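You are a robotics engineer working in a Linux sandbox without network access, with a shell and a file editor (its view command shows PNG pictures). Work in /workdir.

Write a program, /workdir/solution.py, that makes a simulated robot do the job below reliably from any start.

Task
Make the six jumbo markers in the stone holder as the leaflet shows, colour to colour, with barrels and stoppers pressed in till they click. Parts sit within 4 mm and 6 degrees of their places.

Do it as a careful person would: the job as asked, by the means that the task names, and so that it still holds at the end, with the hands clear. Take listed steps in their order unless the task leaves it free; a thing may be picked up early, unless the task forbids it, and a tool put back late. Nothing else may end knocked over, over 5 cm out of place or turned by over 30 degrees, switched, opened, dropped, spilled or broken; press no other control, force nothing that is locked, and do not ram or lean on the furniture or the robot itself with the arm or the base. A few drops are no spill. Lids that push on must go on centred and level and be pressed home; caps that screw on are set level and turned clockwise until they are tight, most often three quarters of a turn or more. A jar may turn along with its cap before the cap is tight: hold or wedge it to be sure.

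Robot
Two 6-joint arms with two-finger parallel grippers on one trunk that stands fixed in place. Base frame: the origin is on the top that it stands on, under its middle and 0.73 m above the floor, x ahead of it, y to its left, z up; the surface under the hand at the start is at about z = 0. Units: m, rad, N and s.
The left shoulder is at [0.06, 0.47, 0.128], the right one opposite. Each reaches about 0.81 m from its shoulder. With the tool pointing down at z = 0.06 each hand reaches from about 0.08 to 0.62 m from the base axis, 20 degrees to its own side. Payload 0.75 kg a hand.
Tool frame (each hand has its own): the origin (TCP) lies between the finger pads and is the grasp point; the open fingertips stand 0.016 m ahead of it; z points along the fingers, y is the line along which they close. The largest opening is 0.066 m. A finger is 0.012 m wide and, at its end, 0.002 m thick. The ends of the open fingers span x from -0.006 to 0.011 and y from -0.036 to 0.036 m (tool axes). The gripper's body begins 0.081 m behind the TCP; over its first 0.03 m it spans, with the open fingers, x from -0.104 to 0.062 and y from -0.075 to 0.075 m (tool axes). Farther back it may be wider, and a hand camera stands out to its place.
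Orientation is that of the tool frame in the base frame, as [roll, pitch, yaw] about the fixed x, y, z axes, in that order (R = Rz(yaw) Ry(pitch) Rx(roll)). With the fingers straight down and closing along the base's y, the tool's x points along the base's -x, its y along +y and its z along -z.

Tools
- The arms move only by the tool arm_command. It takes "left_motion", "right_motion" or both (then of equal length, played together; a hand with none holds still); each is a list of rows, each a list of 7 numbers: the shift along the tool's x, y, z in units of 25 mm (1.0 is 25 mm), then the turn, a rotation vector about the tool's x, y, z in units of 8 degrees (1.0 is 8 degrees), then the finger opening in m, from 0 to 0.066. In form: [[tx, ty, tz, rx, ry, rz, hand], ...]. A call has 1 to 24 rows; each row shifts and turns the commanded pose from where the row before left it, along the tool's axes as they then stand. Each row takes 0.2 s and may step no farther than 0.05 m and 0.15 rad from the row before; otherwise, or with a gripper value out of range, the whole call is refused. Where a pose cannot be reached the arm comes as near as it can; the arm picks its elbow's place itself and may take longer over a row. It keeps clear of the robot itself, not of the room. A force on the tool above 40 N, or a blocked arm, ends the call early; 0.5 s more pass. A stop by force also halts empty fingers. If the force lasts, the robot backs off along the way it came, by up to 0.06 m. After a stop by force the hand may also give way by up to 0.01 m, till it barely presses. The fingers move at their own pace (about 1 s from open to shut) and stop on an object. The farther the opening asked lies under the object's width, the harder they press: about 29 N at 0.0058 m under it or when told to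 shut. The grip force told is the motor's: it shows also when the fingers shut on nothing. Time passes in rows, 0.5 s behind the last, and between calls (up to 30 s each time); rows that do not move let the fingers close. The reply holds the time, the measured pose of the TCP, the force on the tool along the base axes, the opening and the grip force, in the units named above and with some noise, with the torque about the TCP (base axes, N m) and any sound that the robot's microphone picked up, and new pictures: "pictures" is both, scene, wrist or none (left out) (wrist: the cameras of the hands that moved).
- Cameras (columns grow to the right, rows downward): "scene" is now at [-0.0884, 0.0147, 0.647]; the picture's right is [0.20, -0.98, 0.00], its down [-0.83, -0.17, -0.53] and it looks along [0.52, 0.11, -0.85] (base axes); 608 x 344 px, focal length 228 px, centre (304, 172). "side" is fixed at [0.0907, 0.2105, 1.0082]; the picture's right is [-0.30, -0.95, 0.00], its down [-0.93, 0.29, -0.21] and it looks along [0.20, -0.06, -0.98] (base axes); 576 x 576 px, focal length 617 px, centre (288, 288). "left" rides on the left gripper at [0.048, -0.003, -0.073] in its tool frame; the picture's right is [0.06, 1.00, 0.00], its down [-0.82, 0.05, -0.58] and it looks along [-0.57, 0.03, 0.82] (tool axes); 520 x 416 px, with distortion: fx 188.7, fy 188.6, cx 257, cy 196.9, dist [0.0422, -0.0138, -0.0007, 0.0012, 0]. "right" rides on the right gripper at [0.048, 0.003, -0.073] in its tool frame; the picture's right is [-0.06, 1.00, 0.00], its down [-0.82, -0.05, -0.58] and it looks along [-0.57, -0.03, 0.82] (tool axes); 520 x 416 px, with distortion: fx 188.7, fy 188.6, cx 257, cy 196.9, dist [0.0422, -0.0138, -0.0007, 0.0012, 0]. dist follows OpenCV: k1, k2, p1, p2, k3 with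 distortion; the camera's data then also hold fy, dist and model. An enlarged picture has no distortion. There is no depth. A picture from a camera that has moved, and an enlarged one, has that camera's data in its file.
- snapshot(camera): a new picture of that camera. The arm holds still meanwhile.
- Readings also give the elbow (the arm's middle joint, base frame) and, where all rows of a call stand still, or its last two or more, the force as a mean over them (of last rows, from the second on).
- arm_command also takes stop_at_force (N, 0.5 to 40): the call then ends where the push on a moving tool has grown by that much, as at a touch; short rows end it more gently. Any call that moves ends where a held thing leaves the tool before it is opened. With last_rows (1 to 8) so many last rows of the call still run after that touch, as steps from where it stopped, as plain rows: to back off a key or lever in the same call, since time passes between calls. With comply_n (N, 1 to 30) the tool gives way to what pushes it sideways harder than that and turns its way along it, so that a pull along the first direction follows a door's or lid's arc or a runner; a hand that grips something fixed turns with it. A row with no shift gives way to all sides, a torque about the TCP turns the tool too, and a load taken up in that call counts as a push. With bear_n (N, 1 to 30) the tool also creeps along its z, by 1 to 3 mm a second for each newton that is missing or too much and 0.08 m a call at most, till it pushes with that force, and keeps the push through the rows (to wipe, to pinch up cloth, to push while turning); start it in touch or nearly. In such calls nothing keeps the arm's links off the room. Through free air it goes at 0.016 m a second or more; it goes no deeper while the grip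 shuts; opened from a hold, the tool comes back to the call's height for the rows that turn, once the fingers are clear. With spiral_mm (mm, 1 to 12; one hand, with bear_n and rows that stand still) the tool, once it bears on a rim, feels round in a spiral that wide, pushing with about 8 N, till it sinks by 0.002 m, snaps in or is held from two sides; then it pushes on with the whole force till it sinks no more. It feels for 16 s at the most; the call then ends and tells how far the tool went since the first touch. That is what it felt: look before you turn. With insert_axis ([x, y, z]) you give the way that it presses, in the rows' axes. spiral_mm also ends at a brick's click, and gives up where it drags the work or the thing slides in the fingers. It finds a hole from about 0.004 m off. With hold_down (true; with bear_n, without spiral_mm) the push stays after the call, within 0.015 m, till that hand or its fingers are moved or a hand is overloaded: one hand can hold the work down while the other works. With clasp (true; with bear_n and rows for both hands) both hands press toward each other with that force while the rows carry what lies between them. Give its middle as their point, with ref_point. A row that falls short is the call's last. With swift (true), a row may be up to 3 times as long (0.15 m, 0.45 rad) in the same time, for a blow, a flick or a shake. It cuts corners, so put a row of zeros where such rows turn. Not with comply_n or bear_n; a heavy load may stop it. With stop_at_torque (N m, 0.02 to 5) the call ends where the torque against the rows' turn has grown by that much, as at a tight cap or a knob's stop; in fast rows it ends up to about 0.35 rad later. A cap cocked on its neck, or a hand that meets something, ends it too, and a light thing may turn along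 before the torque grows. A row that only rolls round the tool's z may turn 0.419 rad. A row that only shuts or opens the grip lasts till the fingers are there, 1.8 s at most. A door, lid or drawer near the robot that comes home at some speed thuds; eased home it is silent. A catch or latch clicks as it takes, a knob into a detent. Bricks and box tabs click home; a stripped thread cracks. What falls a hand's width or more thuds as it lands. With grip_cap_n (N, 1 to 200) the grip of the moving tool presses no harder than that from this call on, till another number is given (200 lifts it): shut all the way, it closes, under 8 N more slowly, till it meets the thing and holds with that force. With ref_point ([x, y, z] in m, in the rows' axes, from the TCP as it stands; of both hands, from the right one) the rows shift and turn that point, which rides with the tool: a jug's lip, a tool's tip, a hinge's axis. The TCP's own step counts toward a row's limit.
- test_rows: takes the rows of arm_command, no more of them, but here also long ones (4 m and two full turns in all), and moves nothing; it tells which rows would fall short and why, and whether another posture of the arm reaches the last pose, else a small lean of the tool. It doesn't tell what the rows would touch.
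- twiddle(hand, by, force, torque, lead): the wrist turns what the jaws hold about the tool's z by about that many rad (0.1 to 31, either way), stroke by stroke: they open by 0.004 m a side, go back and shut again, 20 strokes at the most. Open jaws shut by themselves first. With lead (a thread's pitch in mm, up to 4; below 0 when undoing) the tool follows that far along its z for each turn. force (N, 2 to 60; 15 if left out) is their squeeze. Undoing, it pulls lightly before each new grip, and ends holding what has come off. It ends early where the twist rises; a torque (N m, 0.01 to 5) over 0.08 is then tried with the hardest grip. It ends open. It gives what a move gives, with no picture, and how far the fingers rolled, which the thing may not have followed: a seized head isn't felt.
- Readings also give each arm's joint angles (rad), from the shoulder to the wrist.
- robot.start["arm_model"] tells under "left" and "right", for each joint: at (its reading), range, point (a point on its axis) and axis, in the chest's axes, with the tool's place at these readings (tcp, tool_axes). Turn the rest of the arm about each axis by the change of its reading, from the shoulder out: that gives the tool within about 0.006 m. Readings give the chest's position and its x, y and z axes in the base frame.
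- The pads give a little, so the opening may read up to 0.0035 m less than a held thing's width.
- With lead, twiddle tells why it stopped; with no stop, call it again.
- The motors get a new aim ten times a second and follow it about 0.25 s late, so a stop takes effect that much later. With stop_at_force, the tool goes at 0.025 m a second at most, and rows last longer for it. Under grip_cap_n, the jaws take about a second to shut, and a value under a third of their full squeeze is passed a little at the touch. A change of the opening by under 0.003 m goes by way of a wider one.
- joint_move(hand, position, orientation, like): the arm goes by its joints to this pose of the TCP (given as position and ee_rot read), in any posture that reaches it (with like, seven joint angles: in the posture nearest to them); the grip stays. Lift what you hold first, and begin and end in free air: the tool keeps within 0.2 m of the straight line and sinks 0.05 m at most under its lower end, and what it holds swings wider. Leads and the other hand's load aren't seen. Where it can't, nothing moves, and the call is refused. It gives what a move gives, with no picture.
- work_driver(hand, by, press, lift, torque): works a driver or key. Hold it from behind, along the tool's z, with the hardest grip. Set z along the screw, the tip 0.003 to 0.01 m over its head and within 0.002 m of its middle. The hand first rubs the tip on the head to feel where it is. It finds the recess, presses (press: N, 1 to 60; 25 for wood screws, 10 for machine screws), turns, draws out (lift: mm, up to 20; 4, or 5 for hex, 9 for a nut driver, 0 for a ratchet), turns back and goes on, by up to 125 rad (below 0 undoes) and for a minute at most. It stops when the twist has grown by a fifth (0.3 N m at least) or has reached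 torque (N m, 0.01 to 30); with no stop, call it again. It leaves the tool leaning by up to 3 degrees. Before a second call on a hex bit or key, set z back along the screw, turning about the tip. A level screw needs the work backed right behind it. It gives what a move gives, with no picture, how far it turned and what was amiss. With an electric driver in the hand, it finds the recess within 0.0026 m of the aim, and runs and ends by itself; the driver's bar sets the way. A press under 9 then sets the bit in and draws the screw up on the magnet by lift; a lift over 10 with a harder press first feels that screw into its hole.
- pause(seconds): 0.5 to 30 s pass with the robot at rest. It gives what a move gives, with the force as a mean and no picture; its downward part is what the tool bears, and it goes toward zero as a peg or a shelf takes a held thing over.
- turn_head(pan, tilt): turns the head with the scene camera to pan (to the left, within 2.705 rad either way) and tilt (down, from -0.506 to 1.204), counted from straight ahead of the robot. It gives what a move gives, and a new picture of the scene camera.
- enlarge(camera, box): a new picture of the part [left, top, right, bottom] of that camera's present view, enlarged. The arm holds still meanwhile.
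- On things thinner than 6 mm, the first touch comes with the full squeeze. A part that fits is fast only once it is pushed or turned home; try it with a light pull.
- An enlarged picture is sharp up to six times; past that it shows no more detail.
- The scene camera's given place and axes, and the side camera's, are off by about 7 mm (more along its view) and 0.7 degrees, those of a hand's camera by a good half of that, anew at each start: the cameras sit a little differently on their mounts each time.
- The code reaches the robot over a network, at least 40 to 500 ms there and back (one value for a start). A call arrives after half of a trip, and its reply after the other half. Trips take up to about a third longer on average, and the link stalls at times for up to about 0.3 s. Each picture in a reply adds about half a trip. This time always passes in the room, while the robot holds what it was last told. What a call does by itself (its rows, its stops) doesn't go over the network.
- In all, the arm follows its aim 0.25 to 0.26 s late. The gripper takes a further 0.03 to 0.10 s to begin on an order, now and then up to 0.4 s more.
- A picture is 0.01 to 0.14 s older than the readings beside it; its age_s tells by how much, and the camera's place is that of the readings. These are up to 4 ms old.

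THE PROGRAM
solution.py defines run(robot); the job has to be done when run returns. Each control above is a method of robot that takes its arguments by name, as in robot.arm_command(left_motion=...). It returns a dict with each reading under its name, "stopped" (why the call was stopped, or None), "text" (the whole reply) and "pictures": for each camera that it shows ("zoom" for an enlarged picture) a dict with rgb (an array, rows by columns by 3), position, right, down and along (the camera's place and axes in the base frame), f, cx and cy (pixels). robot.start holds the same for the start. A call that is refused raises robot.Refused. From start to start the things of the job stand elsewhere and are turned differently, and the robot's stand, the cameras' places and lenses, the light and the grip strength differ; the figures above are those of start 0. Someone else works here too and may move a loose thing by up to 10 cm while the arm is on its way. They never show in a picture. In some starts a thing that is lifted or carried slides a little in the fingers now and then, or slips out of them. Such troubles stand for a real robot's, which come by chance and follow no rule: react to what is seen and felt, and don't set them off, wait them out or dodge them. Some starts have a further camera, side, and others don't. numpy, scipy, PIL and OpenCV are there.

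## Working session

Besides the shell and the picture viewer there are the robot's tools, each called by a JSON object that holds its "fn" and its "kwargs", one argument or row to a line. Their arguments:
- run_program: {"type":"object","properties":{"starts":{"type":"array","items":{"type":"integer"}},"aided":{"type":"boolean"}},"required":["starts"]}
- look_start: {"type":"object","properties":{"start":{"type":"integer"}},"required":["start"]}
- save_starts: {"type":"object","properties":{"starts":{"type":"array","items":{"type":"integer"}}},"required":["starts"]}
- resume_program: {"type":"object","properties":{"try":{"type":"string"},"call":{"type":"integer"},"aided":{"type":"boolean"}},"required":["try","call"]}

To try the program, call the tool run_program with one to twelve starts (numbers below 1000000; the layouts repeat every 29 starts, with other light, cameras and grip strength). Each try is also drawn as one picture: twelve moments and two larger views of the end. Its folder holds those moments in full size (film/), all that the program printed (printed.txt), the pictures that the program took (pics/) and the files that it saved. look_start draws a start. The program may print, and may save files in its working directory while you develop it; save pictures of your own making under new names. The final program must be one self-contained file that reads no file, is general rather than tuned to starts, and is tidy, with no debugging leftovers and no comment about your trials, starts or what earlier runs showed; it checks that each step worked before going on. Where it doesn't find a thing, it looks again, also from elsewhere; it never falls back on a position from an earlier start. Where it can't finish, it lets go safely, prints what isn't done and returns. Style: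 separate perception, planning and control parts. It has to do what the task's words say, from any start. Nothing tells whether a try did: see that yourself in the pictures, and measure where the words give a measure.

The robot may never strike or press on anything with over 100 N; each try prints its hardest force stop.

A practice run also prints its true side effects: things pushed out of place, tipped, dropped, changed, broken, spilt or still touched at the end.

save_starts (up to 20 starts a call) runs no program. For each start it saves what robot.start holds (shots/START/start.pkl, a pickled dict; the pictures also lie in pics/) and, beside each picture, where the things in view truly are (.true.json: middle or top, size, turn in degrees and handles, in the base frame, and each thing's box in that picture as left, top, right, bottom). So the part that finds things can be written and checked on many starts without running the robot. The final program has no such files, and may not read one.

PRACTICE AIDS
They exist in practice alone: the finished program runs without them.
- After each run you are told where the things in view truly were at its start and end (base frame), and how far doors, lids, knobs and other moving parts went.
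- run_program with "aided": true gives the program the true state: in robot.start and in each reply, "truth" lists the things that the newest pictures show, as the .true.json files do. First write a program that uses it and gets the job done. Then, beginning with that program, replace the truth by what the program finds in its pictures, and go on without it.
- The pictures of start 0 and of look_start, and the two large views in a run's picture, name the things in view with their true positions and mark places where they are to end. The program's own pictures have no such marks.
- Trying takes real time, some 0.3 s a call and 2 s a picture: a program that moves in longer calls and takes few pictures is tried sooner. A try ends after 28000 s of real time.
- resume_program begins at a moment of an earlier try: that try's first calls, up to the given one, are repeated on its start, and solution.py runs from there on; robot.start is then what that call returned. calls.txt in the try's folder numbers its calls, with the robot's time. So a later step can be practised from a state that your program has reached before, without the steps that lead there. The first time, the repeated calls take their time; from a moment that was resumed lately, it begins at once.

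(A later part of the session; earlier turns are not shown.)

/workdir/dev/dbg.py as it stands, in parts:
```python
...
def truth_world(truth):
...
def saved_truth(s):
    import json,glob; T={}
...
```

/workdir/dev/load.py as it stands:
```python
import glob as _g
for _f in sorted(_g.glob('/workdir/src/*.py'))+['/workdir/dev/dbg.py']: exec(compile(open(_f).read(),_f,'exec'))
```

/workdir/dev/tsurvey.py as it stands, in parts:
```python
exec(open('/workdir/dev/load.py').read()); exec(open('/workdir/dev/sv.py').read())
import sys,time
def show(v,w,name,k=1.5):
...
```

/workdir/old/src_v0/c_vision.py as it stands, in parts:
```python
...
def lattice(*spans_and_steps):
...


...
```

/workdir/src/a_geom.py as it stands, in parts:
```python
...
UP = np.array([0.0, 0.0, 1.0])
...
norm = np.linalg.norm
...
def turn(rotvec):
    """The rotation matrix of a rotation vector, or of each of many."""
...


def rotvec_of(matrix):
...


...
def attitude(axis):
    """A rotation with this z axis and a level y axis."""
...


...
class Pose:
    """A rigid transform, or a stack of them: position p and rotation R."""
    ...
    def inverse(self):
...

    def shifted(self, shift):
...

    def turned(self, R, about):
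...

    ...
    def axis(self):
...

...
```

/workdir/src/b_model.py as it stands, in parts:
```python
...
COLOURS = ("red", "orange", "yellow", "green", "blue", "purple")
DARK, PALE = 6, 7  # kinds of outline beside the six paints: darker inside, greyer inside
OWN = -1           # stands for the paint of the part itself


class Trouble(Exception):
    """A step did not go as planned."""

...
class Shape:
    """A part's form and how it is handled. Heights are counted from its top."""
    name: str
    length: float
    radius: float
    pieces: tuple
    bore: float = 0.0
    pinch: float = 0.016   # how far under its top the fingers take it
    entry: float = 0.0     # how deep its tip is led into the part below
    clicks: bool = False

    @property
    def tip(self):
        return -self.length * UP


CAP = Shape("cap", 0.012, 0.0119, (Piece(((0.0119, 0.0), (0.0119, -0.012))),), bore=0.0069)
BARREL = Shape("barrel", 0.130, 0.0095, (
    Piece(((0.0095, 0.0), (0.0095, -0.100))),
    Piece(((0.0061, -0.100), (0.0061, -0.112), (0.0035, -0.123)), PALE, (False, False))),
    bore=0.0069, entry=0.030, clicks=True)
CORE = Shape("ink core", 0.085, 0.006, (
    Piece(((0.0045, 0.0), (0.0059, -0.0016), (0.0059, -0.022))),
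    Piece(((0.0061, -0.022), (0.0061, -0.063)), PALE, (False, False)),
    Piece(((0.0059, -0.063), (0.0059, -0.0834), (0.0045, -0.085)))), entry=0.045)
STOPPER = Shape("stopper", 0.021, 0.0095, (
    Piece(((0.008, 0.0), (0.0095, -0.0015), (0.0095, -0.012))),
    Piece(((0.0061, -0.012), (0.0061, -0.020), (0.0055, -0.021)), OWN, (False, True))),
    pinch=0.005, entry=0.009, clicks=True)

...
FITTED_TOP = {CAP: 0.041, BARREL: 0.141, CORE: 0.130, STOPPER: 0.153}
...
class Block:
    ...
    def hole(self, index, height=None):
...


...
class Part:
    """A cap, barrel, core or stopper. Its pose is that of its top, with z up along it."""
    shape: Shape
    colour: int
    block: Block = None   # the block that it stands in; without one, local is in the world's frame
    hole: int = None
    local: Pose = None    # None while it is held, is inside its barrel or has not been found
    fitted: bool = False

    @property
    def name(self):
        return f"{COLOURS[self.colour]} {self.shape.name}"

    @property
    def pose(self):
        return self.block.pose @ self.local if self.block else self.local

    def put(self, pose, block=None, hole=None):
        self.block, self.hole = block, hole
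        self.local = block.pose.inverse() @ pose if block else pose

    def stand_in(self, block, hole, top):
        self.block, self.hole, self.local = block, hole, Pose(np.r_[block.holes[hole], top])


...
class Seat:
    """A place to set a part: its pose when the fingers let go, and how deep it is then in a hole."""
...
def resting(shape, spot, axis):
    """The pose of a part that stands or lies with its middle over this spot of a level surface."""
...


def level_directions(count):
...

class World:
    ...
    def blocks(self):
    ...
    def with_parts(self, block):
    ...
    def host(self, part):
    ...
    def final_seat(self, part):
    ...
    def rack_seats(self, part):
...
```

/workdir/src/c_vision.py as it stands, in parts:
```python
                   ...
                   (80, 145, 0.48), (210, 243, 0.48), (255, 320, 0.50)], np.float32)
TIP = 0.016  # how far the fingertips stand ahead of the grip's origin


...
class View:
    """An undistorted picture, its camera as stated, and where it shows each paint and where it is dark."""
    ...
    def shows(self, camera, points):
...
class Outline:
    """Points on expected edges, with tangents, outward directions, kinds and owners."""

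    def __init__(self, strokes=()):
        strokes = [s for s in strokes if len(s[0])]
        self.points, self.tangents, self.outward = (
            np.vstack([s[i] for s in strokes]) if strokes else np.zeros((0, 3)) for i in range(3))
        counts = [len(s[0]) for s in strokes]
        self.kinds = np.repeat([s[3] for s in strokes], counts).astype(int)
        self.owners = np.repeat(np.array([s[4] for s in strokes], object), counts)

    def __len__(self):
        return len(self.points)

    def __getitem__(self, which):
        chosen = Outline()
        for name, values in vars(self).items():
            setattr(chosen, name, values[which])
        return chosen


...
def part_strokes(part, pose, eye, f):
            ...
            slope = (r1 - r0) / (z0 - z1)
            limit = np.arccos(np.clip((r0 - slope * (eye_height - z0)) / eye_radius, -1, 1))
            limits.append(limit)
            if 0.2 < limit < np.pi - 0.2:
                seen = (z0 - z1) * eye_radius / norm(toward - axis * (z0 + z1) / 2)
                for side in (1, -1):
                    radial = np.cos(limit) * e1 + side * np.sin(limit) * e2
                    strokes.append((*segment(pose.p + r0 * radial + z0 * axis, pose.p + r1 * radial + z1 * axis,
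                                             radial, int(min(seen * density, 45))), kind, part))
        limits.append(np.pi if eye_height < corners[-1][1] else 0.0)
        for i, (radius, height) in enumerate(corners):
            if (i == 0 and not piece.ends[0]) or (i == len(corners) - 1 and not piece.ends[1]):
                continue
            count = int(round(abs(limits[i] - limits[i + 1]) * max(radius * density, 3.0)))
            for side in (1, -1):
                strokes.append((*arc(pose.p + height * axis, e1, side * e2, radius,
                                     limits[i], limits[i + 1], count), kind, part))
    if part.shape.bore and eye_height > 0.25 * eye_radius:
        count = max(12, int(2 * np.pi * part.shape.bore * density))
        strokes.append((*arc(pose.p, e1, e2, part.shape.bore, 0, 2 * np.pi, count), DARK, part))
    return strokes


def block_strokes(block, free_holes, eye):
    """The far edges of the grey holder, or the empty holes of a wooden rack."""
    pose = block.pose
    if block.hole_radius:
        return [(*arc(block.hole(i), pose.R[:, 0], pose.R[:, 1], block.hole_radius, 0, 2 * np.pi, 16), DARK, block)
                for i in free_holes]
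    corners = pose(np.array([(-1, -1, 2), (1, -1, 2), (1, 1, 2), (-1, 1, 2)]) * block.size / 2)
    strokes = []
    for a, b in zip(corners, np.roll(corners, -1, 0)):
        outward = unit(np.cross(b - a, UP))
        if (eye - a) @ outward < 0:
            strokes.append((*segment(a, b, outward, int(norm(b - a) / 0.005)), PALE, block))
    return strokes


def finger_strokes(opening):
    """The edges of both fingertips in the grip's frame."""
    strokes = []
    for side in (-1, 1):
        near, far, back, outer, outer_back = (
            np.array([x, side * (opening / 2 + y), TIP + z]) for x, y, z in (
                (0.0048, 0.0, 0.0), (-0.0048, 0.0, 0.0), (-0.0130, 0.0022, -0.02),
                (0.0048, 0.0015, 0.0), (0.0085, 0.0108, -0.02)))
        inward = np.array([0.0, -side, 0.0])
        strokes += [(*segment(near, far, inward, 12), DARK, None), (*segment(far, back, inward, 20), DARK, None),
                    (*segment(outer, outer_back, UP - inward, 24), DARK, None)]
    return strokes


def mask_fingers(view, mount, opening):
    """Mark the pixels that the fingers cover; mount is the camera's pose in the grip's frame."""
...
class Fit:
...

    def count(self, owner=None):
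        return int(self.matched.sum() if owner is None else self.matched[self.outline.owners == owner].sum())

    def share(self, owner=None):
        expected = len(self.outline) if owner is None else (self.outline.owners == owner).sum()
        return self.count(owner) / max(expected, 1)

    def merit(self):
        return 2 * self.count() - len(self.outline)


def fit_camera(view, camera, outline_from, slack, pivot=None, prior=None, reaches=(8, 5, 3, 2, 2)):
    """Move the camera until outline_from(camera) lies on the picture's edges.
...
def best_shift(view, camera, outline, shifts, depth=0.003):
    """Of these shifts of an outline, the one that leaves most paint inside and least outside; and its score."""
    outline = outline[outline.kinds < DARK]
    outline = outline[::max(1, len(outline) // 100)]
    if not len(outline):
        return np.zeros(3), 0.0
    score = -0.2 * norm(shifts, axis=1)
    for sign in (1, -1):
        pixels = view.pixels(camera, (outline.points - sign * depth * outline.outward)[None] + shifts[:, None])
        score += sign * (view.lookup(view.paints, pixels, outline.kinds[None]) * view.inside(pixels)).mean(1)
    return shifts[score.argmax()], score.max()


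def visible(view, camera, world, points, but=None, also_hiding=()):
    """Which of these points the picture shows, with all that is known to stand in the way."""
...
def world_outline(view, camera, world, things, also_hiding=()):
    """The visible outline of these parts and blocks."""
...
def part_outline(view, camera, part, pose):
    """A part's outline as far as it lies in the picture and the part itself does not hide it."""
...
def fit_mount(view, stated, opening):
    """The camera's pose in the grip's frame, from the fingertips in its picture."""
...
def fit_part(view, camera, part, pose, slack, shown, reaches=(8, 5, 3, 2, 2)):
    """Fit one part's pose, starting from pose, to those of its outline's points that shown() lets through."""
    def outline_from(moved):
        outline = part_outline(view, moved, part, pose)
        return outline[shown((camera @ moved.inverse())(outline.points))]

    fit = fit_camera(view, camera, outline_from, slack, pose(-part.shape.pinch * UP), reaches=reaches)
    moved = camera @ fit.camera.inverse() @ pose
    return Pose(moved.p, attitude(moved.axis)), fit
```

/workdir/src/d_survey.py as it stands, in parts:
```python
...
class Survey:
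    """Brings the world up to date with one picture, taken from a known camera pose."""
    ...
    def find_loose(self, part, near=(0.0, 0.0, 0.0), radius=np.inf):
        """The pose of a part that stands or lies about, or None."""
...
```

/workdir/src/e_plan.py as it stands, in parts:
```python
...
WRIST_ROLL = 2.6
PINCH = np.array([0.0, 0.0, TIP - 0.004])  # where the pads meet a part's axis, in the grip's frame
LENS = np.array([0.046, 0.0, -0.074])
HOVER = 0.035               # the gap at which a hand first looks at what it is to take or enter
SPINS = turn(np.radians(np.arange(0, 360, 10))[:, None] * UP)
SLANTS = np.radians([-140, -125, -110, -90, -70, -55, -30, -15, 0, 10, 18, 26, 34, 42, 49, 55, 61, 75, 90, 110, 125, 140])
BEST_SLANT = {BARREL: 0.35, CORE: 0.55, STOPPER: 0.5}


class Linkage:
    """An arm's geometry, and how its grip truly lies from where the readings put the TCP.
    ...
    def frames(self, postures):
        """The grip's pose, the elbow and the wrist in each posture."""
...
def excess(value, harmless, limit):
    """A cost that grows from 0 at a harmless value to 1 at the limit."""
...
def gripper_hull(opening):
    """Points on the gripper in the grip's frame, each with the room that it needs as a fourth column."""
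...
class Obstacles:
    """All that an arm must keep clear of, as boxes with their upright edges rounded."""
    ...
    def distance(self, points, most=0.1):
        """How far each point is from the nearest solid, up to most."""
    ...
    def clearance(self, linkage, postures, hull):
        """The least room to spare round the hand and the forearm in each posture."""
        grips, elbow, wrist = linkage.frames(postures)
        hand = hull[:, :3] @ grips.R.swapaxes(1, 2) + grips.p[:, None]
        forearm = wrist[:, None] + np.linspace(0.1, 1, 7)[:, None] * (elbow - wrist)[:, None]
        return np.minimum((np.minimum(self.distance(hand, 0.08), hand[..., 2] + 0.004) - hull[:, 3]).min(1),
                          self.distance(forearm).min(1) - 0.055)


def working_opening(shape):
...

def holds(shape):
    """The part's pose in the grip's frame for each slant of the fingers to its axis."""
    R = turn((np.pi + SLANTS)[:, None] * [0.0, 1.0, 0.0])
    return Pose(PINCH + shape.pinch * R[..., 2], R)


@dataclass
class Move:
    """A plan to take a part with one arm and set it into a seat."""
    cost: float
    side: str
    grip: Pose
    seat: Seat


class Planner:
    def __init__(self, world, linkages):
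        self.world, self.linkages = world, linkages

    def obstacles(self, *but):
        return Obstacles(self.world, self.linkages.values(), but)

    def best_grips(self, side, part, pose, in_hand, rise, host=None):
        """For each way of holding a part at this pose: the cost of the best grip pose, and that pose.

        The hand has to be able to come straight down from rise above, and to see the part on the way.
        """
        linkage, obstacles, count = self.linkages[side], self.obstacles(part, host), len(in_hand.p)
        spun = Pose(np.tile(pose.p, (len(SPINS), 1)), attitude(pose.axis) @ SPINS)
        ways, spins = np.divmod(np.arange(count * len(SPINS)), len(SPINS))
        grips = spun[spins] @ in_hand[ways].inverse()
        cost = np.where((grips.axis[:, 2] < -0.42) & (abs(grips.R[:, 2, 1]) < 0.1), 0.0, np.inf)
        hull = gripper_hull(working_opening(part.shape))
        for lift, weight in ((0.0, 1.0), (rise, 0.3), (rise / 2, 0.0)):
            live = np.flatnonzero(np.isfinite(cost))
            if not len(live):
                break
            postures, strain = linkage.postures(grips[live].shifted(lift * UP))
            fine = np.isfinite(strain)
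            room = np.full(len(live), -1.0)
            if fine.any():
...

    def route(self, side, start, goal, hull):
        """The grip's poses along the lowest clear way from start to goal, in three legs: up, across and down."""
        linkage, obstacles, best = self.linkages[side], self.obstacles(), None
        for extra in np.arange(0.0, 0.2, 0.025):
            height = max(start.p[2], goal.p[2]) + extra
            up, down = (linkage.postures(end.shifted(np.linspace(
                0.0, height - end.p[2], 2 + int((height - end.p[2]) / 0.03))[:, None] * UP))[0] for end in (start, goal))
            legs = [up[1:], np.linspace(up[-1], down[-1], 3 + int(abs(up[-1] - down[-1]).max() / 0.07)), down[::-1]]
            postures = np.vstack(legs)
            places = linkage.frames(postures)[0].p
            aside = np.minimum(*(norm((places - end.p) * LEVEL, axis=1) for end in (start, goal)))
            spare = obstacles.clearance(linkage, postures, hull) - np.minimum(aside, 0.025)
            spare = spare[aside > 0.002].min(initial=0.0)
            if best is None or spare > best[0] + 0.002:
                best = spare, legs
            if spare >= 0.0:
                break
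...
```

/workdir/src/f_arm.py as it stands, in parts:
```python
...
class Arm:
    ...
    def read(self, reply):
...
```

View /tmp/m.png

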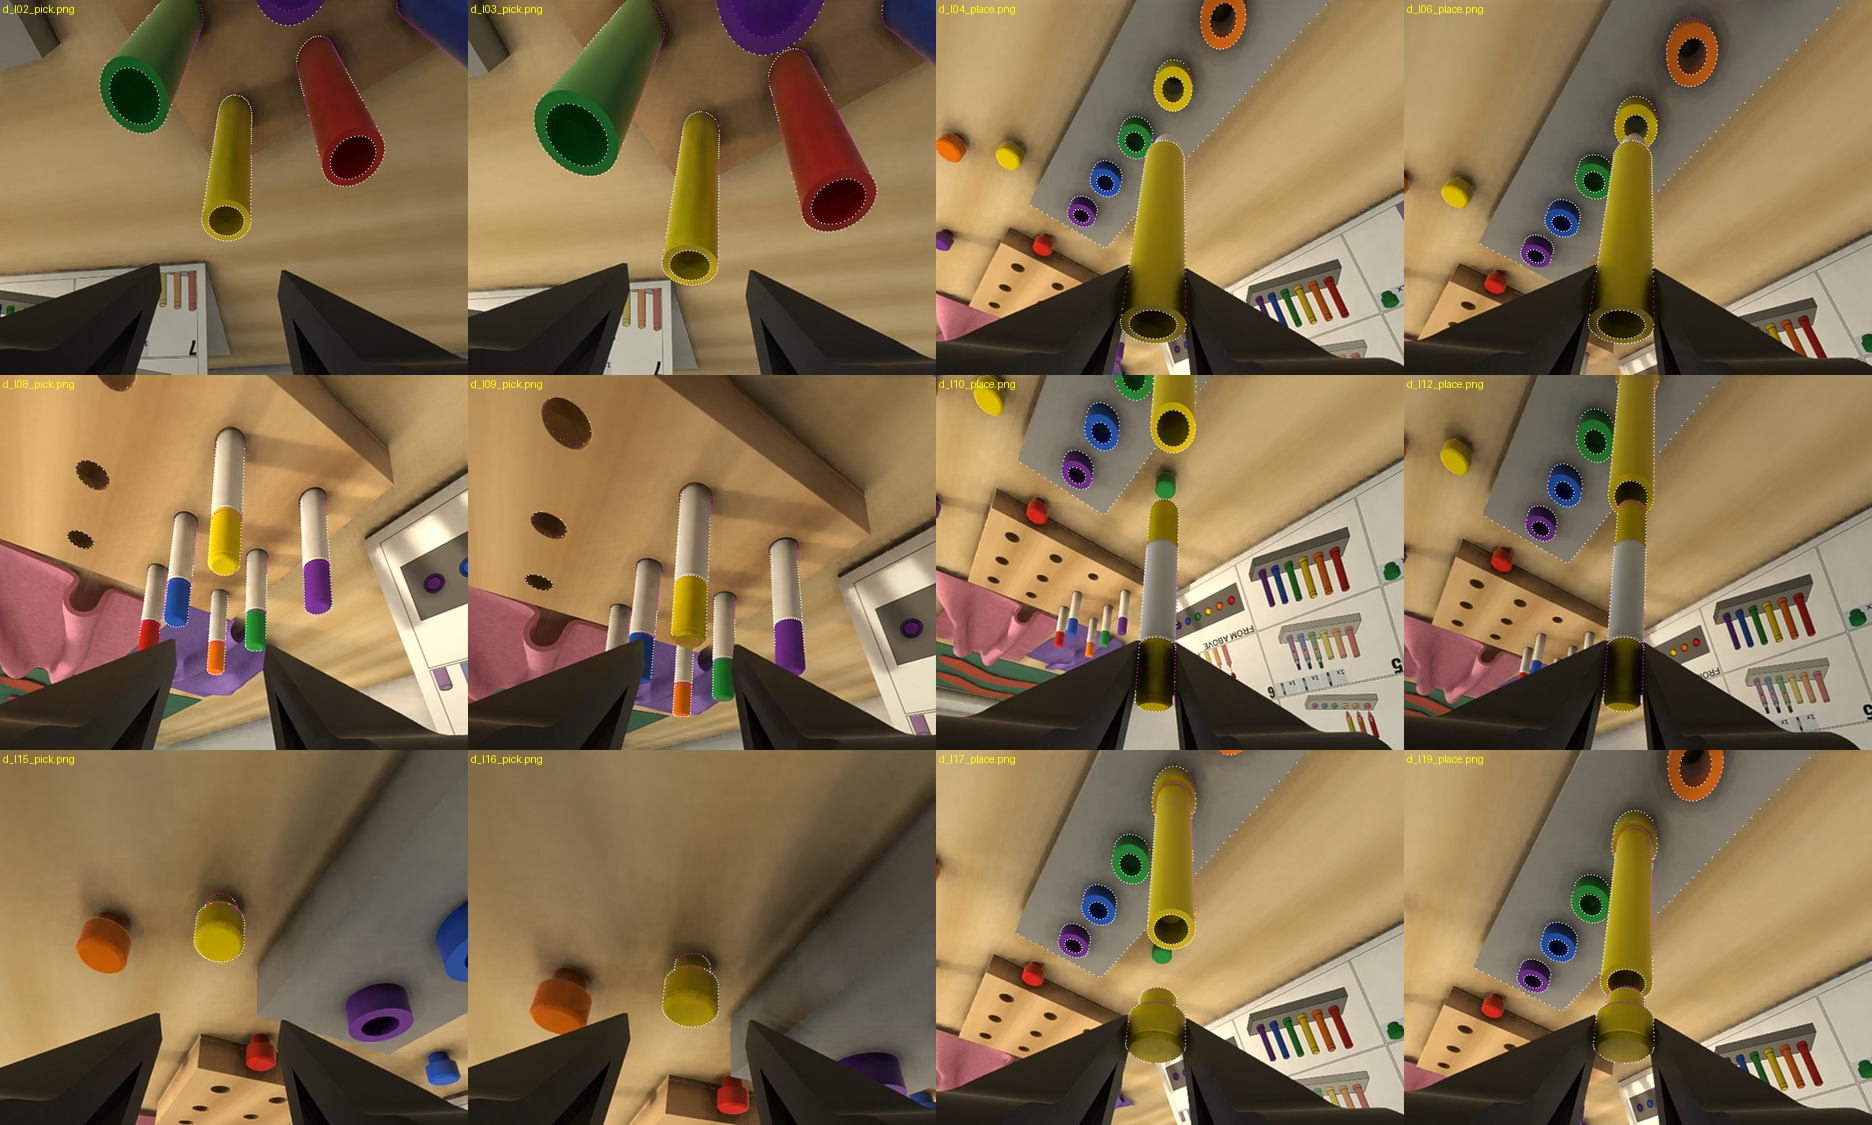

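View /tmp/m2.png

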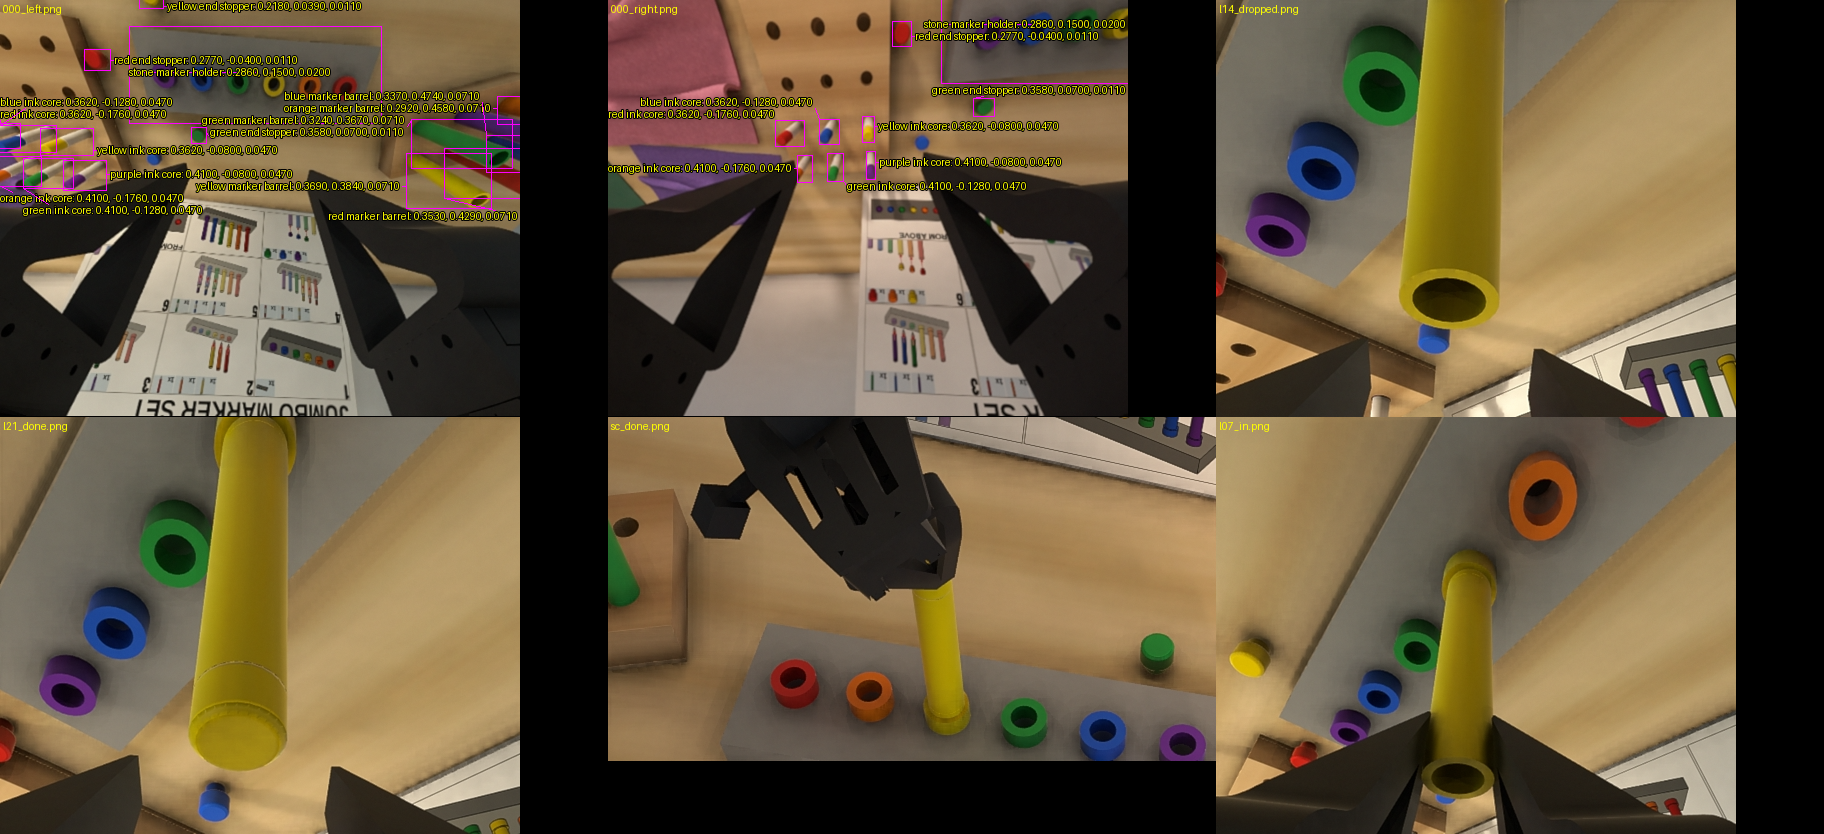

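```bash
cd /workdir; python3 - <<'EOF'
import re
def sub(path, old, new, count=1):
    s=open(path).read(); assert old in s, (path, old); open(path,'w').write(s.replace(old,new,count))
B='src/b_model.py'
sub(B,'''    pinch: float = 0.016   # how far under its top the fingers take it
''','''    pinches: tuple = (0.0,)  # how far under its top the fingers may take it, the best first
''')
sub(B,'''    entry: float = 0.0     # how deep''','''    entry: float = 0.0       # how deep''')
sub(B,'bore=0.0069, entry=0.030, clicks=True)','bore=0.0069, pinches=(0.016, 0.055), entry=0.030, clicks=True)')
sub(B,'''(0.0045, -0.085)))), entry=0.045)''','''(0.0045, -0.085)))),
    pinches=(0.016, 0.034), entry=0.036)''')
sub(B,'pinch=0.005,','pinches=(0.005,),')
sub(B,'''    fitted: bool = False

''','''    fitted: bool = False
    not_at: tuple = ()    # spots where a close look has not found it

''')
sub(B,'''    def put(self, pose''','''    @property
    def upright(self):
        return abs(self.pose.axis[2]) > 0.9

    def put(self, pose''')
V='src/c_vision.py'
sub(V,'pose(-part.shape.pinch * UP)','pose(-part.shape.pinches[0] * UP)')
sub(V,'''    outline = outline[outline.kinds < DARK]
''','''    painted = outline.kinds < DARK
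    outline = outline[painted if painted.any() else outline.kinds == DARK]
''')
sub(V,'''
    def merit(self):
        return 2 * self.count() - len(self.outline)
''','')
sub(V,'''    def count(self, owner=None):
        return int(self.matched.sum() if owner is None else self.matched[self.outline.owners == owner].sum())

    def share(self, owner=None):
        expected = len(self.outline) if owner is None else (self.outline.owners == owner).sum()
        return self.count(owner) / max(expected, 1)
''','''    def count(self):
        return int(self.matched.sum())

    def share(self):
        return self.count() / max(len(self.outline), 1)
''')
sub(V,'''    """Points on expected edges, with tangents, outward directions, kinds and owners."""''','''    """Points on expected edges, with their tangents, outward directions and kinds."""''')
sub(V,'''        counts = [len(s[0]) for s in strokes]
        self.kinds = np.repeat([s[3] for s in strokes], counts).astype(int)
        self.owners = np.repeat(np.array([s[4] for s in strokes], object), counts)
''','''        self.kinds = np.repeat([s[3] for s in strokes], [len(s[0]) for s in strokes]).astype(int)
''')
s=open(V).read()
for a,b in ((', kind, part))',', kind))'),(', DARK, part))',', DARK))'),(', DARK, block)',', DARK)'),(', PALE, block))',', PALE))'),(', DARK, None)',', DARK)')): s=s.replace(a,b)
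open(V,'w').write(s)
sub(V,'''TIP = 0.016  # how far the fingertips stand ahead of the grip's origin
''','')
sub(B,'''OWN = -1           # stands for the paint of the part itself
''','''OWN = -1           # stands for the paint of the part itself

TIP = 0.016                                # how far the fingertips stand ahead of the grip's origin
PINCH = np.array([0.0, 0.0, TIP - 0.004])  # where the pads meet a part's axis, in the grip's frame
''')
P='src/e_plan.py'
sub(P,'''PINCH = np.array([0.0, 0.0, TIP - 0.004])  # where the pads meet a part's axis, in the grip's frame
''','')
EOF
cat > src/d2_eye.py <<'EOF'
# ======================================================================================
# Perception: a hand's camera
# ======================================================================================

class Eye:
    """Takes a hand's pictures and knows where its camera sits in the grip's frame."""

    def __init__(self, robot, side):
        self.robot, self.side, self.mount = robot, side, None

    def enlarged(self, zoom, top=0.0):
        raw = self.robot.start["pictures"][self.side]
        height, width = np.array(raw["rgb"].shape[:2]) / zoom
        box = [raw["cx"] - width / 2, top * height, raw["cx"] + width / 2, (top + 1) * height]
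        return View(self.robot.enlarge(camera=self.side, box=[float(x) for x in box])["pictures"]["zoom"])

    def calibrate(self, grip, opening):
        """Find the camera's place from the open fingertips; return whether they showed clearly."""
        view = self.enlarged(2.2, 0.4)
        fit = fit_mount(view, grip.inverse() @ view.stated, opening)
        self.mount = fit.camera
        shown_fit("mount", view, fit, self.mount.p * 1000)  # DEV
        return fit.share() > 0.75

    def look(self, world, grip, opening, zoom=1.8):
        view = self.enlarged(zoom)
        mask_fingers(view, self.mount, opening)
        return CloseLook(world, view, self.mount, grip)


class CloseLook:
    """What one picture from a hand's camera tells about the hand, the part in it and the things before it."""

    def __init__(self, world, view, mount, grip):
        self.world, self.view, self.mount = world, view, mount
        self.camera = grip @ mount
        self.held = []  # the shape in the fingers, with its pose in the grip's frame

    @property
    def grip(self):
        return self.camera @ self.mount.inverse()

    def hiding(self, camera):
        return [(shape, camera @ self.mount.inverse() @ in_hand) for shape, in_hand in self.held]

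    def block_outline(self, block, camera):
        return world_outline(self.view, camera, self.world, self.world.with_parts(block), self.hiding(camera))

    def clearest_block(self):
        return max(self.world.blocks(), key=lambda block: len(self.block_outline(block, self.camera)))

    def locate(self, block, span):
        """Find the camera's true pose from a block that is within span of where it should show."""
        shifts = lattice((span, span / 12), (span, span / 12), (span / 2, span / 6))
        shift, _ = best_shift(self.view, self.camera, self.block_outline(block, self.camera), shifts)
        fit = fit_camera(self.view, self.camera.shifted(-shift), lambda camera: self.block_outline(block, camera),
                         (span / 2, span), prior=self.camera, reaches=(12, 8, 5, 3, 2, 2)[(span < 0.02):])
        shown_fit("locate " + block.name, self.view, fit, (fit.camera.p - self.camera.p) * 1000, np.degrees(rotvec_of(fit.camera.R @ self.camera.R.T)))  # DEV
        if fit.share() < 0.4 or fit.count() < 50:
            return False
        self.camera = fit.camera
        return True

    def measure(self, part, pose, span):
        """The true pose of a part that is within span of this pose, or None if it does not show there."""
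        def shown(points):
            return visible(self.view, self.camera, self.world, points, part, self.hiding(self.camera))

        outline = part_outline(self.view, self.camera, part, pose)
        shifts = lattice((span, 0.001), (span, 0.001), (span / 2, 0.002))
        shift, _ = best_shift(self.view, self.camera, outline[shown(outline.points)], shifts, 0.0015)
        tilt = 0.01 if part.shape is STOPPER else 0.03
        fits = [fit_part(self.view, self.camera, part, start, (0.003, 0.003, 0.003, tilt, tilt, 0.1), shown)
                for start in (pose, pose.shifted(shift))]
        found, fit = max(fits, key=lambda entry: entry[1].count())
        shown_fit("measure " + part.name, self.view, fit, (found.p - pose.p) * 1000, found.axis)  # DEV
        return found if fit.share() > 0.45 and fit.count() > 20 else None

    def measure_held(self, part, in_hand, settled):
        """A held part's pose in the grip's frame, or None if it does not show.

        It may have slid or swung between the pads. A settled pose only gives way to a clearly better one.
        """
        view, mount = self.view, self.mount

        def shown(points):
            return view.shows(mount, points)

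        shifts, guesses = lattice((0.007, 0.001), (0.0, 1.0), (0.016, 0.001)), []
        for angle in np.radians(np.arange(-40, 41, 4)):
            pose = in_hand.turned(turn([0.0, angle, 0.0]), PINCH)
            outline = part_outline(view, mount, part, pose)
            along = np.column_stack([np.cross([0.0, 1.0, 0.0], pose.axis), [0.0, 1.0, 0.0], pose.axis])
            shift, score = best_shift(view, mount, outline[shown(outline.points)], shifts @ along.T, 0.001)
            guesses.append((score - 0.1 * abs(angle), pose.shifted(shift)))
        free = (0.003, 0.001, 0.003, 0.01, 0.03 if part.shape is STOPPER else 0.06, 0.01)
        kept, kept_fit = fit_part(view, mount, part, in_hand, (1e-5, 1e-4) if settled else free, shown)
        moved, moved_fit = fit_part(view, mount, part, max(guesses, key=lambda entry: entry[0])[1], free, shown)
        shown_fit("held kept " + part.name, view, kept_fit, kept.p * 1000, np.degrees(slant_of(kept)), kept(part.shape.tip) * 1000)  # DEV
        shown_fit("held moved " + part.name, view, moved_fit, moved.p * 1000, np.degrees(slant_of(moved)), moved(part.shape.tip) * 1000)  # DEV
        pose, fit = (moved, moved_fit) if moved_fit.share() > kept_fit.share() + 0.15 else (kept, kept_fit)
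        if fit.share() < 0.35:
            return None
        self.held = [(part.shape, pose)]
        return pose

    def search(self, part, near=(0.0, 0.0, 0.0), radius=np.inf):
        return Survey(self.world, self.view, self.camera).find_loose(part, near, radius)


EOF
python3 - <<'EOF'
def sub(path, old, new, count=1):
    s=open(path).read(); assert old in s, (path, old); open(path,'w').write(s.replace(old,new,count))
P='/workdir/src/e_plan.py'
s=open(P).read()
a=s.index('def holds(shape):'); b=s.index('    def route(self')
s=s[:a]+'''def holds(shape):
    """The ways to hold a part, as its poses in the grip's frame: each depth of pinch with each slant."""
    R = np.tile(turn((np.pi + SLANTS)[:, None] * [0.0, 1.0, 0.0]), (len(shape.pinches), 1, 1))
    return Pose(PINCH + np.repeat(shape.pinches, len(SLANTS))[:, None] * R[..., 2], R)


def slant_of(in_hand):
    """The angle between the fingers and the part's axis; above 0, its tip lies on the camera's side."""
    return np.arctan2(-in_hand.axis[..., 0], -in_hand.axis[..., 2])


def pinch_of(in_hand):
    return ((in_hand.p - PINCH) * in_hand.axis).sum(-1)


def clearing_lift(shape, pose, in_hand):
    """How far the hand must rise from gripping a part till the fingertips are clear of it."""
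    return 0.006 + pinch_of(in_hand) * max(pose.axis[2], 0.0) + shape.radius * norm(pose.axis[:2])


@dataclass
class Move:
    """A plan to take a part with one arm and set it into a seat."""
    cost: float
    side: str
    grip: Pose
    seat: Seat


class Planner:
    def __init__(self, world, linkages):
        self.world, self.linkages = world, linkages

    def obstacles(self, *but):
        return Obstacles(self.world, self.linkages.values(), but)

    def best_grips(self, side, part, pose, in_hand, rise, host=None, shunned=()):
        """For each way of holding a part at this pose: the cost of the best grip pose, and that pose.

        The hand has to be able to come straight down from rise above, and to see the part on the way.
        Grips like the shunned ones cost more.
        """
        linkage, obstacles, count = self.linkages[side], self.obstacles(part, host), len(in_hand.p)
        spun = Pose(np.tile(pose.p, (len(SPINS), 1)), attitude(pose.axis) @ SPINS)
        ways, spins = np.divmod(np.arange(count * len(SPINS)), len(SPINS))
        grips, rises = spun[spins] @ in_hand[ways].inverse(), (rise + np.zeros(count))[ways, None] * UP
        cost = np.where((grips.axis[:, 2] < -0.42) & (abs(grips.R[:, 2, 1]) < 0.15), 0.0, np.inf)
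        for other in shunned:
            cost += 3.0 * np.exp(-(norm(grips.R - other.R, axis=(1, 2)) / 0.6) ** 2)
        hull = gripper_hull(working_opening(part.shape))
        for share, weight in ((0.0, 1.0), (1.0, 0.3), (0.5, 0.0)):
            live = np.flatnonzero(np.isfinite(cost))
            if not len(live):
                break
            postures, strain = linkage.postures(grips[live].shifted(share * rises[live]))
            fine = np.isfinite(strain)
            room = np.full(len(live), -1.0)
            if fine.any():
                room[fine] = obstacles.clearance(linkage, postures[fine], hull)
            cost[live] += np.where(room < 0, np.inf, weight * np.where(fine, strain, 0) + 1.5 * excess(room, 0.01, 0.0))
        live = np.flatnonzero(np.isfinite(cost))
        watched = host.pose.p - 0.008 * UP if host else grips[live](PINCH)
        sight = watched + np.linspace(0.1, 0.8, 12)[:, None, None] * (grips[live](LENS) + rises[live] / 2 - watched)
        cost[live] += 2.0 * (obstacles.distance(sight, 0.01).min(0) < 0.003)
        best = cost.reshape(count, -1).argmin(1) + np.arange(count) * len(SPINS)
        return cost[best], grips[best]

    def setting_grips(self, side, part, seat, in_hand, shunned=()):
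        """Like best_grips, for setting a part into a seat. The camera has to see its tip and the hole."""
        cost, grips = self.best_grips(side, part, seat.pose, in_hand, seat.depth + HOVER, seat.host, shunned)
        if seat.depth:
            slant, sight = slant_of(in_hand), in_hand(part.shape.tip - HOVER * UP) - LENS
            cost = (cost + ((slant - BEST_SLANT[part.shape]) / 0.4) ** 2 + 4 * excess(slant, 0.2, 0.0)
                    + 4 * excess(np.arctan2(sight[:, 0], sight[:, 2]), 0.1, 0.18)
                    + 0.6 * (pinch_of(in_hand) > 0.025))
        return np.where(cost < 30.0, cost, np.inf), grips

    def interim_seats(self, part):
        """Places to set a part down on the way: free holes of its rack and bare spots of the table."""
        spots = self.world.bare_spots
        spots = spots[self.obstacles(part).distance(spots, 0.2) > 0.045 + part.shape.length / 2]
        spots = spots[np.argsort(norm(spots - (0.25, 0.0, 0.0), axis=1))]
        chosen = []
        for spot in spots:
            if len(chosen) < 8 and all(norm(spot - other) > 0.07 for other in chosen):
                chosen.append(spot)
        upright = [Seat(resting(STOPPER, spot, UP)) for spot in chosen if part.shape is STOPPER]
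        lying = [Seat(resting(part.shape, spot, axis)) for spot in chosen for axis in level_directions(8)]
        return self.world.rack_seats(part) + upright, lying

    def plan(self, part, shunned):
        """The best move that brings a part into its marker, or to where the next move can.

        shunned lists the grips that have failed, for each arm.
        """
        sides, final, ways = list(self.linkages), self.world.final_seat(part), holds(part.shape)
        rise = clearing_lift(part.shape, part.pose, ways) + HOVER
        taking = {side: self.best_grips(side, part, part.pose, ways, rise, shunned=shunned[side]) for side in sides}
        fitting = {side: self.setting_grips(side, part, final, ways)[0] for side in sides}

        def move_to(seat, setting, further):
            total = np.array([taking[side][0] + setting[side] for side in sides])
            arm, way = np.unravel_index(total.argmin(), total.shape)
            return Move(total.min() + further, sides[arm], taking[sides[arm]][1][way], seat)

        best = move_to(final, fitting, 0.0)
        least = min(taking[side][0].min() for side in sides) + min(fitting[side].min() for side in sides) + RELAY_COST
        for seats in self.interim_seats(part):
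            for seat in seats:
                if best.cost <= least + 1.0:
                    break
                setting = {side: self.setting_grips(side, part, seat, ways)[0] for side in sides}
                further = min((setting[side] + fitting[side]).min() for side in sides) + RELAY_COST
                best = min(best, move_to(seat, setting, further), key=lambda move: move.cost)
            least += 3.0
        if not np.isfinite(best.cost):
            raise Trouble(f"no way to move the {part.name}")
        return best

    def plan_held(self, side, part, in_hand, seats, shunned=()):
        """The best move into one of these seats for a part as it is held, or None."""
        options = [(*self.setting_grips(side, part, seat, in_hand[None], shunned), seat) for seat in seats]
        return min((Move(cost[0], side, grips[0], seat) for cost, grips, seat in options if np.isfinite(cost[0])),
                   key=lambda move: move.cost, default=None)

    def vantage(self, side, grip, hull):
        """The nearest pose back along the fingers that has plenty of room all round."""
        linkage = self.linkages[side]
        postures, _ = linkage.postures(grip.shifted(-np.arange(0.015, 0.3, 0.02)[:, None] * grip.axis))
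        room = self.obstacles().clearance(linkage, postures, hull)
        return linkage.frames(postures)[0][np.argmax(np.minimum(room, 0.03))]

'''+s[b:]
s=s.replace('''BEST_SLANT = {BARREL: 0.35, CORE: 0.55, STOPPER: 0.5}
''','''BEST_SLANT = {BARREL: 0.35, CORE: 0.55, STOPPER: 0.5}
RELAY_COST = 3.0            # of setting a part down and taking it again
''').replace("self.distance(hand, 0.08)","self.distance(hand, 0.085)")
open(P,'w').write(s)
EOF
mv src/d_survey.py src/d1_survey.py
cat > dev/feas.py <<'EOF'
exec(open('/workdir/dev/load.py').read())
import sys,time
links={'left':Linkage(np.array([0.06,0.47,0.128])),'right':Linkage(np.array([0.06,-0.47,0.128]))}
for s in map(int,sys.argv[1:]):
    T=saved_truth(s); w=truth_world(T); w.bare_spots=np.c_[lattice((0.14,0.02),(0.26,0.02))+[0.28,0.02],np.zeros(15*27)]
    for t in T:
        if t['tilt']>45:
            c=COLOURS.index(t['name'].split()[0]); a=np.radians(t['yaw']); w.parts[STOPPER,c].put(resting(STOPPER,np.r_[t['centre'][:2],0],np.array([np.cos(a),np.sin(a),0])))
    P=Planner(w,links); out=[]; t0=time.time()
    for shape in (BARREL,CORE,STOPPER):
        for c in range(6):
            part=w.parts[shape,c]
            if not part.local: continue
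            for k in range(3):
                try: m=P.plan(part,{'left':[],'right':[]})
                except Trouble: out.append('XXX'); break
                ih=m.grip.inverse()@part.pose
                out.append(f"{m.side[0]}{np.degrees(slant_of(ih)):.0f}{'d' if pinch_of(ih)>.025 else ''}:{m.cost:.1f}"+('' if m.seat.host else '>'))
                part.put(m.seat.pose,m.seat.block,m.seat.hole)
                if m.seat.host: part.stand_in(w.holder,c,FITTED_TOP[shape]); break
            if shape is CORE: part.put(None)
        out.append('|')
    print(s,' '.join(out),f'{time.time()-t0:.0f}s',flush=True)
EOF
export OMP_NUM_THREADS=1 OPENBLAS_NUM_THREADS=1
(timeout 550 python3 dev/feas.py 0 1 2 3 4 5 6 7 8 9 10 11 12 13 14 > /tmp/f1.txt 2>&1 &  timeout 550 python3 dev/feas.py 15 16 17 18 19 20 21 22 23 24 25 26 27 28 > /tmp/f2.txt 2>&1; wait); cat /tmp/f1.txt /tmp/f2.txt
```

```text
0 l18:0.2 l10:0.4 l10:0.3 l10:0.4 l10:0.3 l10:0.4 | r26:3.4> l34:0.1 r26:3.3> l34:0.1 l34:0.3 r42d:1.9 r34:0.9 r34:0.3 | l-0:6.9> l26:0.1 l18:0.3 l26:0.5 l26:0.7 | 12s
1 l18:0.3 l10:0.3 l10:0.3 l10:0.5 l18:1.0 l18:1.7 | r49d:3.6 r42d:2.0 r34:1.0 r34:0.5 r26:0.3 r26:0.2 | r42:2.7 l18:0.3 r26:2.0 r34:0.8 | 7s
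2 l18:0.1 l10:0.4 l10:0.3 l10:0.4 l10:0.4 l10:1.0 | r42d:2.2 r34:1.1 r34:0.6 r26:0.4 r26:0.2 r26:0.2 | l26:0.3 l42:3.7 l26:0.0 r26:0.3 | 8s
3 l18:0.2 l18:0.1 l18:0.1 l18:0.0 l18:0.0 l18:0.1 | r42d:2.3 r42d:2.1 l34:0.4 r42d:1.9 r42d:2.0 l34:0.7 | l34:1.0 r42:1.5 l26:0.1 l26:0.2 | 9s
4 l18:0.1 l10:0.4 l10:0.3 l10:0.5 l10:0.7 l18:1.0 | r34:0.8 r26:0.4 r26:0.3 r26:0.3 r26:0.3 r26:0.2 | r34:1.4 r26:0.3 r26:0.3 r26:0.2 | 9s
5 l18:0.2 l10:0.4 l10:0.3 l10:0.3 l10:0.3 l10:0.3 | r49d:3.6 r42d:2.1 l34:0.1 r34:0.8 r34:0.6 l34:0.3 | l26:0.1 l26:0.2 r34:1.2 r34:1.1 | 9s
6 l18:0.2 l10:0.4 l10:0.3 l10:0.4 l10:0.3 l10:0.3 | r26:3.4> l26:0.1 r26:3.3> l26:0.1 l34:0.2 r42d:2.0 l34:0.6 l34:0.3 | l26:0.1 r55:4.2 l18:0.4 r42:1.8 | 12s
7 l18:0.2 l10:0.3 l10:0.3 l10:0.4 l10:0.3 l10:0.3 | r26:3.4> l26:0.1 r49d:3.5 l34:0.2 r34:1.4 l34:0.8 r34:0.4 | l10:0.7 l34:1.0 r42:2.4 l26:0.3 | 11s
8 l18:0.3 l10:0.3 l10:0.5 l18:0.7 l18:1.4 l26:2.4 | r42d:2.1 r34:1.0 r34:0.6 r26:0.4 r26:0.3 r26:0.2 | r42:1.5 l18:0.2 r34:0.8 l26:0.1 | 9s
9 l18:0.2 l10:0.5 l10:0.3 l10:0.5 l18:0.7 l18:1.5 | r42d:2.6 r34:1.5 r34:0.7 r34:0.4 r26:0.3 r26:0.2 | l26:0.2 r34:1.5 r34:1.3 l26:0.1 | 10s
10 l18:0.2 l18:0.0 l18:0.1 l18:0.1 l18:0.0 l18:0.0 | r26:0.2 r26:0.3 l34:0.3 r34:1.0 l34:1.4 l34:0.6 | r49:1.6 l18:0.4 l18:0.3 r34:1.2 | 9s
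11 l18:0.2 l18:0.2 l18:0.2 l18:0.3 l18:0.2 l10:0.7 | r34:1.0 r34:0.5 r34:0.4 r26:0.2 r26:0.2 r26:0.1 | r34:1.3 l18:0.5 r26:0.1 r18:0.6 | 10s
12 l18:0.1 l18:0.1 l18:0.1 l18:0.2 l18:0.1 l18:0.2 | r42d:2.6 r42d:2.2 l34:0.1 r42d:1.8 l34:0.5 l34:0.2 | l26:0.6 r42:1.7 l34:0.5 l26:0.3 | 10s
13 l26:0.3 l18:0.2 l18:0.0 l18:0.2 l18:0.0 l18:0.1 | r26:0.2 r26:0.2 r26:0.4 r34:0.6 r34:1.1 r42d:2.2 | r26:0.1 r18:1.1 r26:0.4 l26:0.0 | 9s
14 l18:0.2 l18:0.1 l18:0.0 l18:0.1 l18:0.0 l18:0.0 | r34:1.3 r42d:1.9 l34:0.1 l34:1.8 l34:0.5 l34:0.3 | r34:1.0 r49:1.6 l26:0.1 l18:0.2 | 9s
15 l18:0.3 l10:0.4 l10:0.4 l10:0.4 l10:0.3 l10:0.3 | r26:3.4> l26:0.1 r26:3.3> l26:0.1 l34:0.1 r42d:2.1 l34:0.6 l34:0.3 | l26:0.1 l18:0.3 l34:0.5 r42:1.8 | 9s
16 l18:0.3 l18:0.4 l10:0.4 l10:0.4 l10:0.3 l10:0.3 | r34:1.1 r34:1.0 l34:0.1 r34:1.0 l34:0.6 l34:0.3 | r34:0.8 r34:1.2 l18:0.3 l10:0.9 | 8s
17 l18:0.1 l10:0.4 l10:0.3 l10:0.4 l10:0.3 l10:0.3 | l34:2.1 r26:3.3> l26:0.1 l34:0.1 l34:1.4 l34:0.3 l34:0.1 | r26:4.8> l18:0.2 l18:0.3 l26:0.5 l42:2.6 | 11s
18 l18:0.2 l10:0.3 l10:0.4 l10:0.3 l10:0.8 l18:1.5 | r42d:2.4 r34:1.5 r34:0.9 r34:0.5 r26:0.4 r26:0.2 | r42:1.8 r34:1.5 l34:0.4 l26:0.3 | 9s
19 l26:0.3 l18:0.1 l18:0.0 l18:0.1 l18:0.0 l18:0.0 | r34:0.5 r34:1.1 l34:0.8 l34:2.3 l34:0.8 l26:1.5 | r34:0.7 l26:0.4 l34:0.5 l34:1.3 | 8s
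20 l18:0.2 l10:0.3 l10:0.3 l10:0.3 l10:0.6 l18:0.9 | r49d:3.9 r42d:2.2 r34:1.1 r34:0.6 r26:0.4 r26:0.2 | r49:3.2 l26:0.2 r34:1.0 l34:0.8 | 8s
21 l18:0.2 l10:0.5 l18:0.2 l18:0.1 l18:0.3 l18:0.2 | r26:0.2 r26:0.4 r34:0.5 r34:1.1 r42d:2.2 r49d:3.6 | r26:0.1 r26:0.5 r26:0.8 l34:1.1 | 9s
22 l26:0.3 l18:0.1 l18:0.1 l18:0.2 l18:0.0 l18:0.0 | r26:0.2 r26:0.2 r34:0.4 r34:0.5 r34:1.1 r42d:2.0 | l26:0.0 r18:0.3 r26:0.6 r26:1.0 | 10s
23 l18:0.2 l18:0.3 l18:0.3 l10:0.5 l18:0.3 l18:0.4 | r34:0.9 r34:0.5 r34:0.6 r34:0.7 r34:0.9 r34:1.3 | l26:0.1 r26:0.6 r34:0.7 r34:1.2 | 9s
24 l18:0.2 l18:0.1 l18:0.1 l18:0.1 l18:0.0 l18:0.1 | r34:1.5 r34:1.3 l34:0.1 r34:1.4 l34:0.6 l34:0.3 | r34:1.2 XXX l18:0.5 r42:1.5 | 9s
25 l18:0.1 l10:0.4 l10:0.3 l10:0.4 l10:0.3 l10:0.3 | r26:3.5> l34:0.1 r26:3.4> l34:0.1 l34:0.5 r49d:3.3 l42d:2.0 l34:0.9 | l42:1.6 l26:1.2 l26:0.2 r49:2.5 | 10s
26 l18:0.3 l18:0.0 l18:0.1 l18:0.1 l18:0.0 l18:0.0 | l34:1.8 r42d:1.9 l26:0.1 l34:1.3 l34:0.2 l34:0.2 | l26:0.1 l18:0.2 r42:2.1 l18:0.3 | 9s
27 l18:0.1 l18:0.3 l18:0.2 l18:0.3 l18:0.3 l18:0.4 | r26:3.4> l26:0.1 r26:3.3> l26:0.1 l34:0.2 r49d:3.6 l34:0.8 l34:0.5 | l26:0.1 l18:0.4 l18:0.4 l34:1.0 | 11s
28 l18:0.2 l10:0.3 l10:0.3 l10:0.4 l10:0.8 l18:1.6 | r34:1.1 r34:0.6 r26:0.3 r26:0.3 r26:0.2 r26:0.2 | r34:1.0 l26:0.1 r26:0.3 r26:1.8 | 9s
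```

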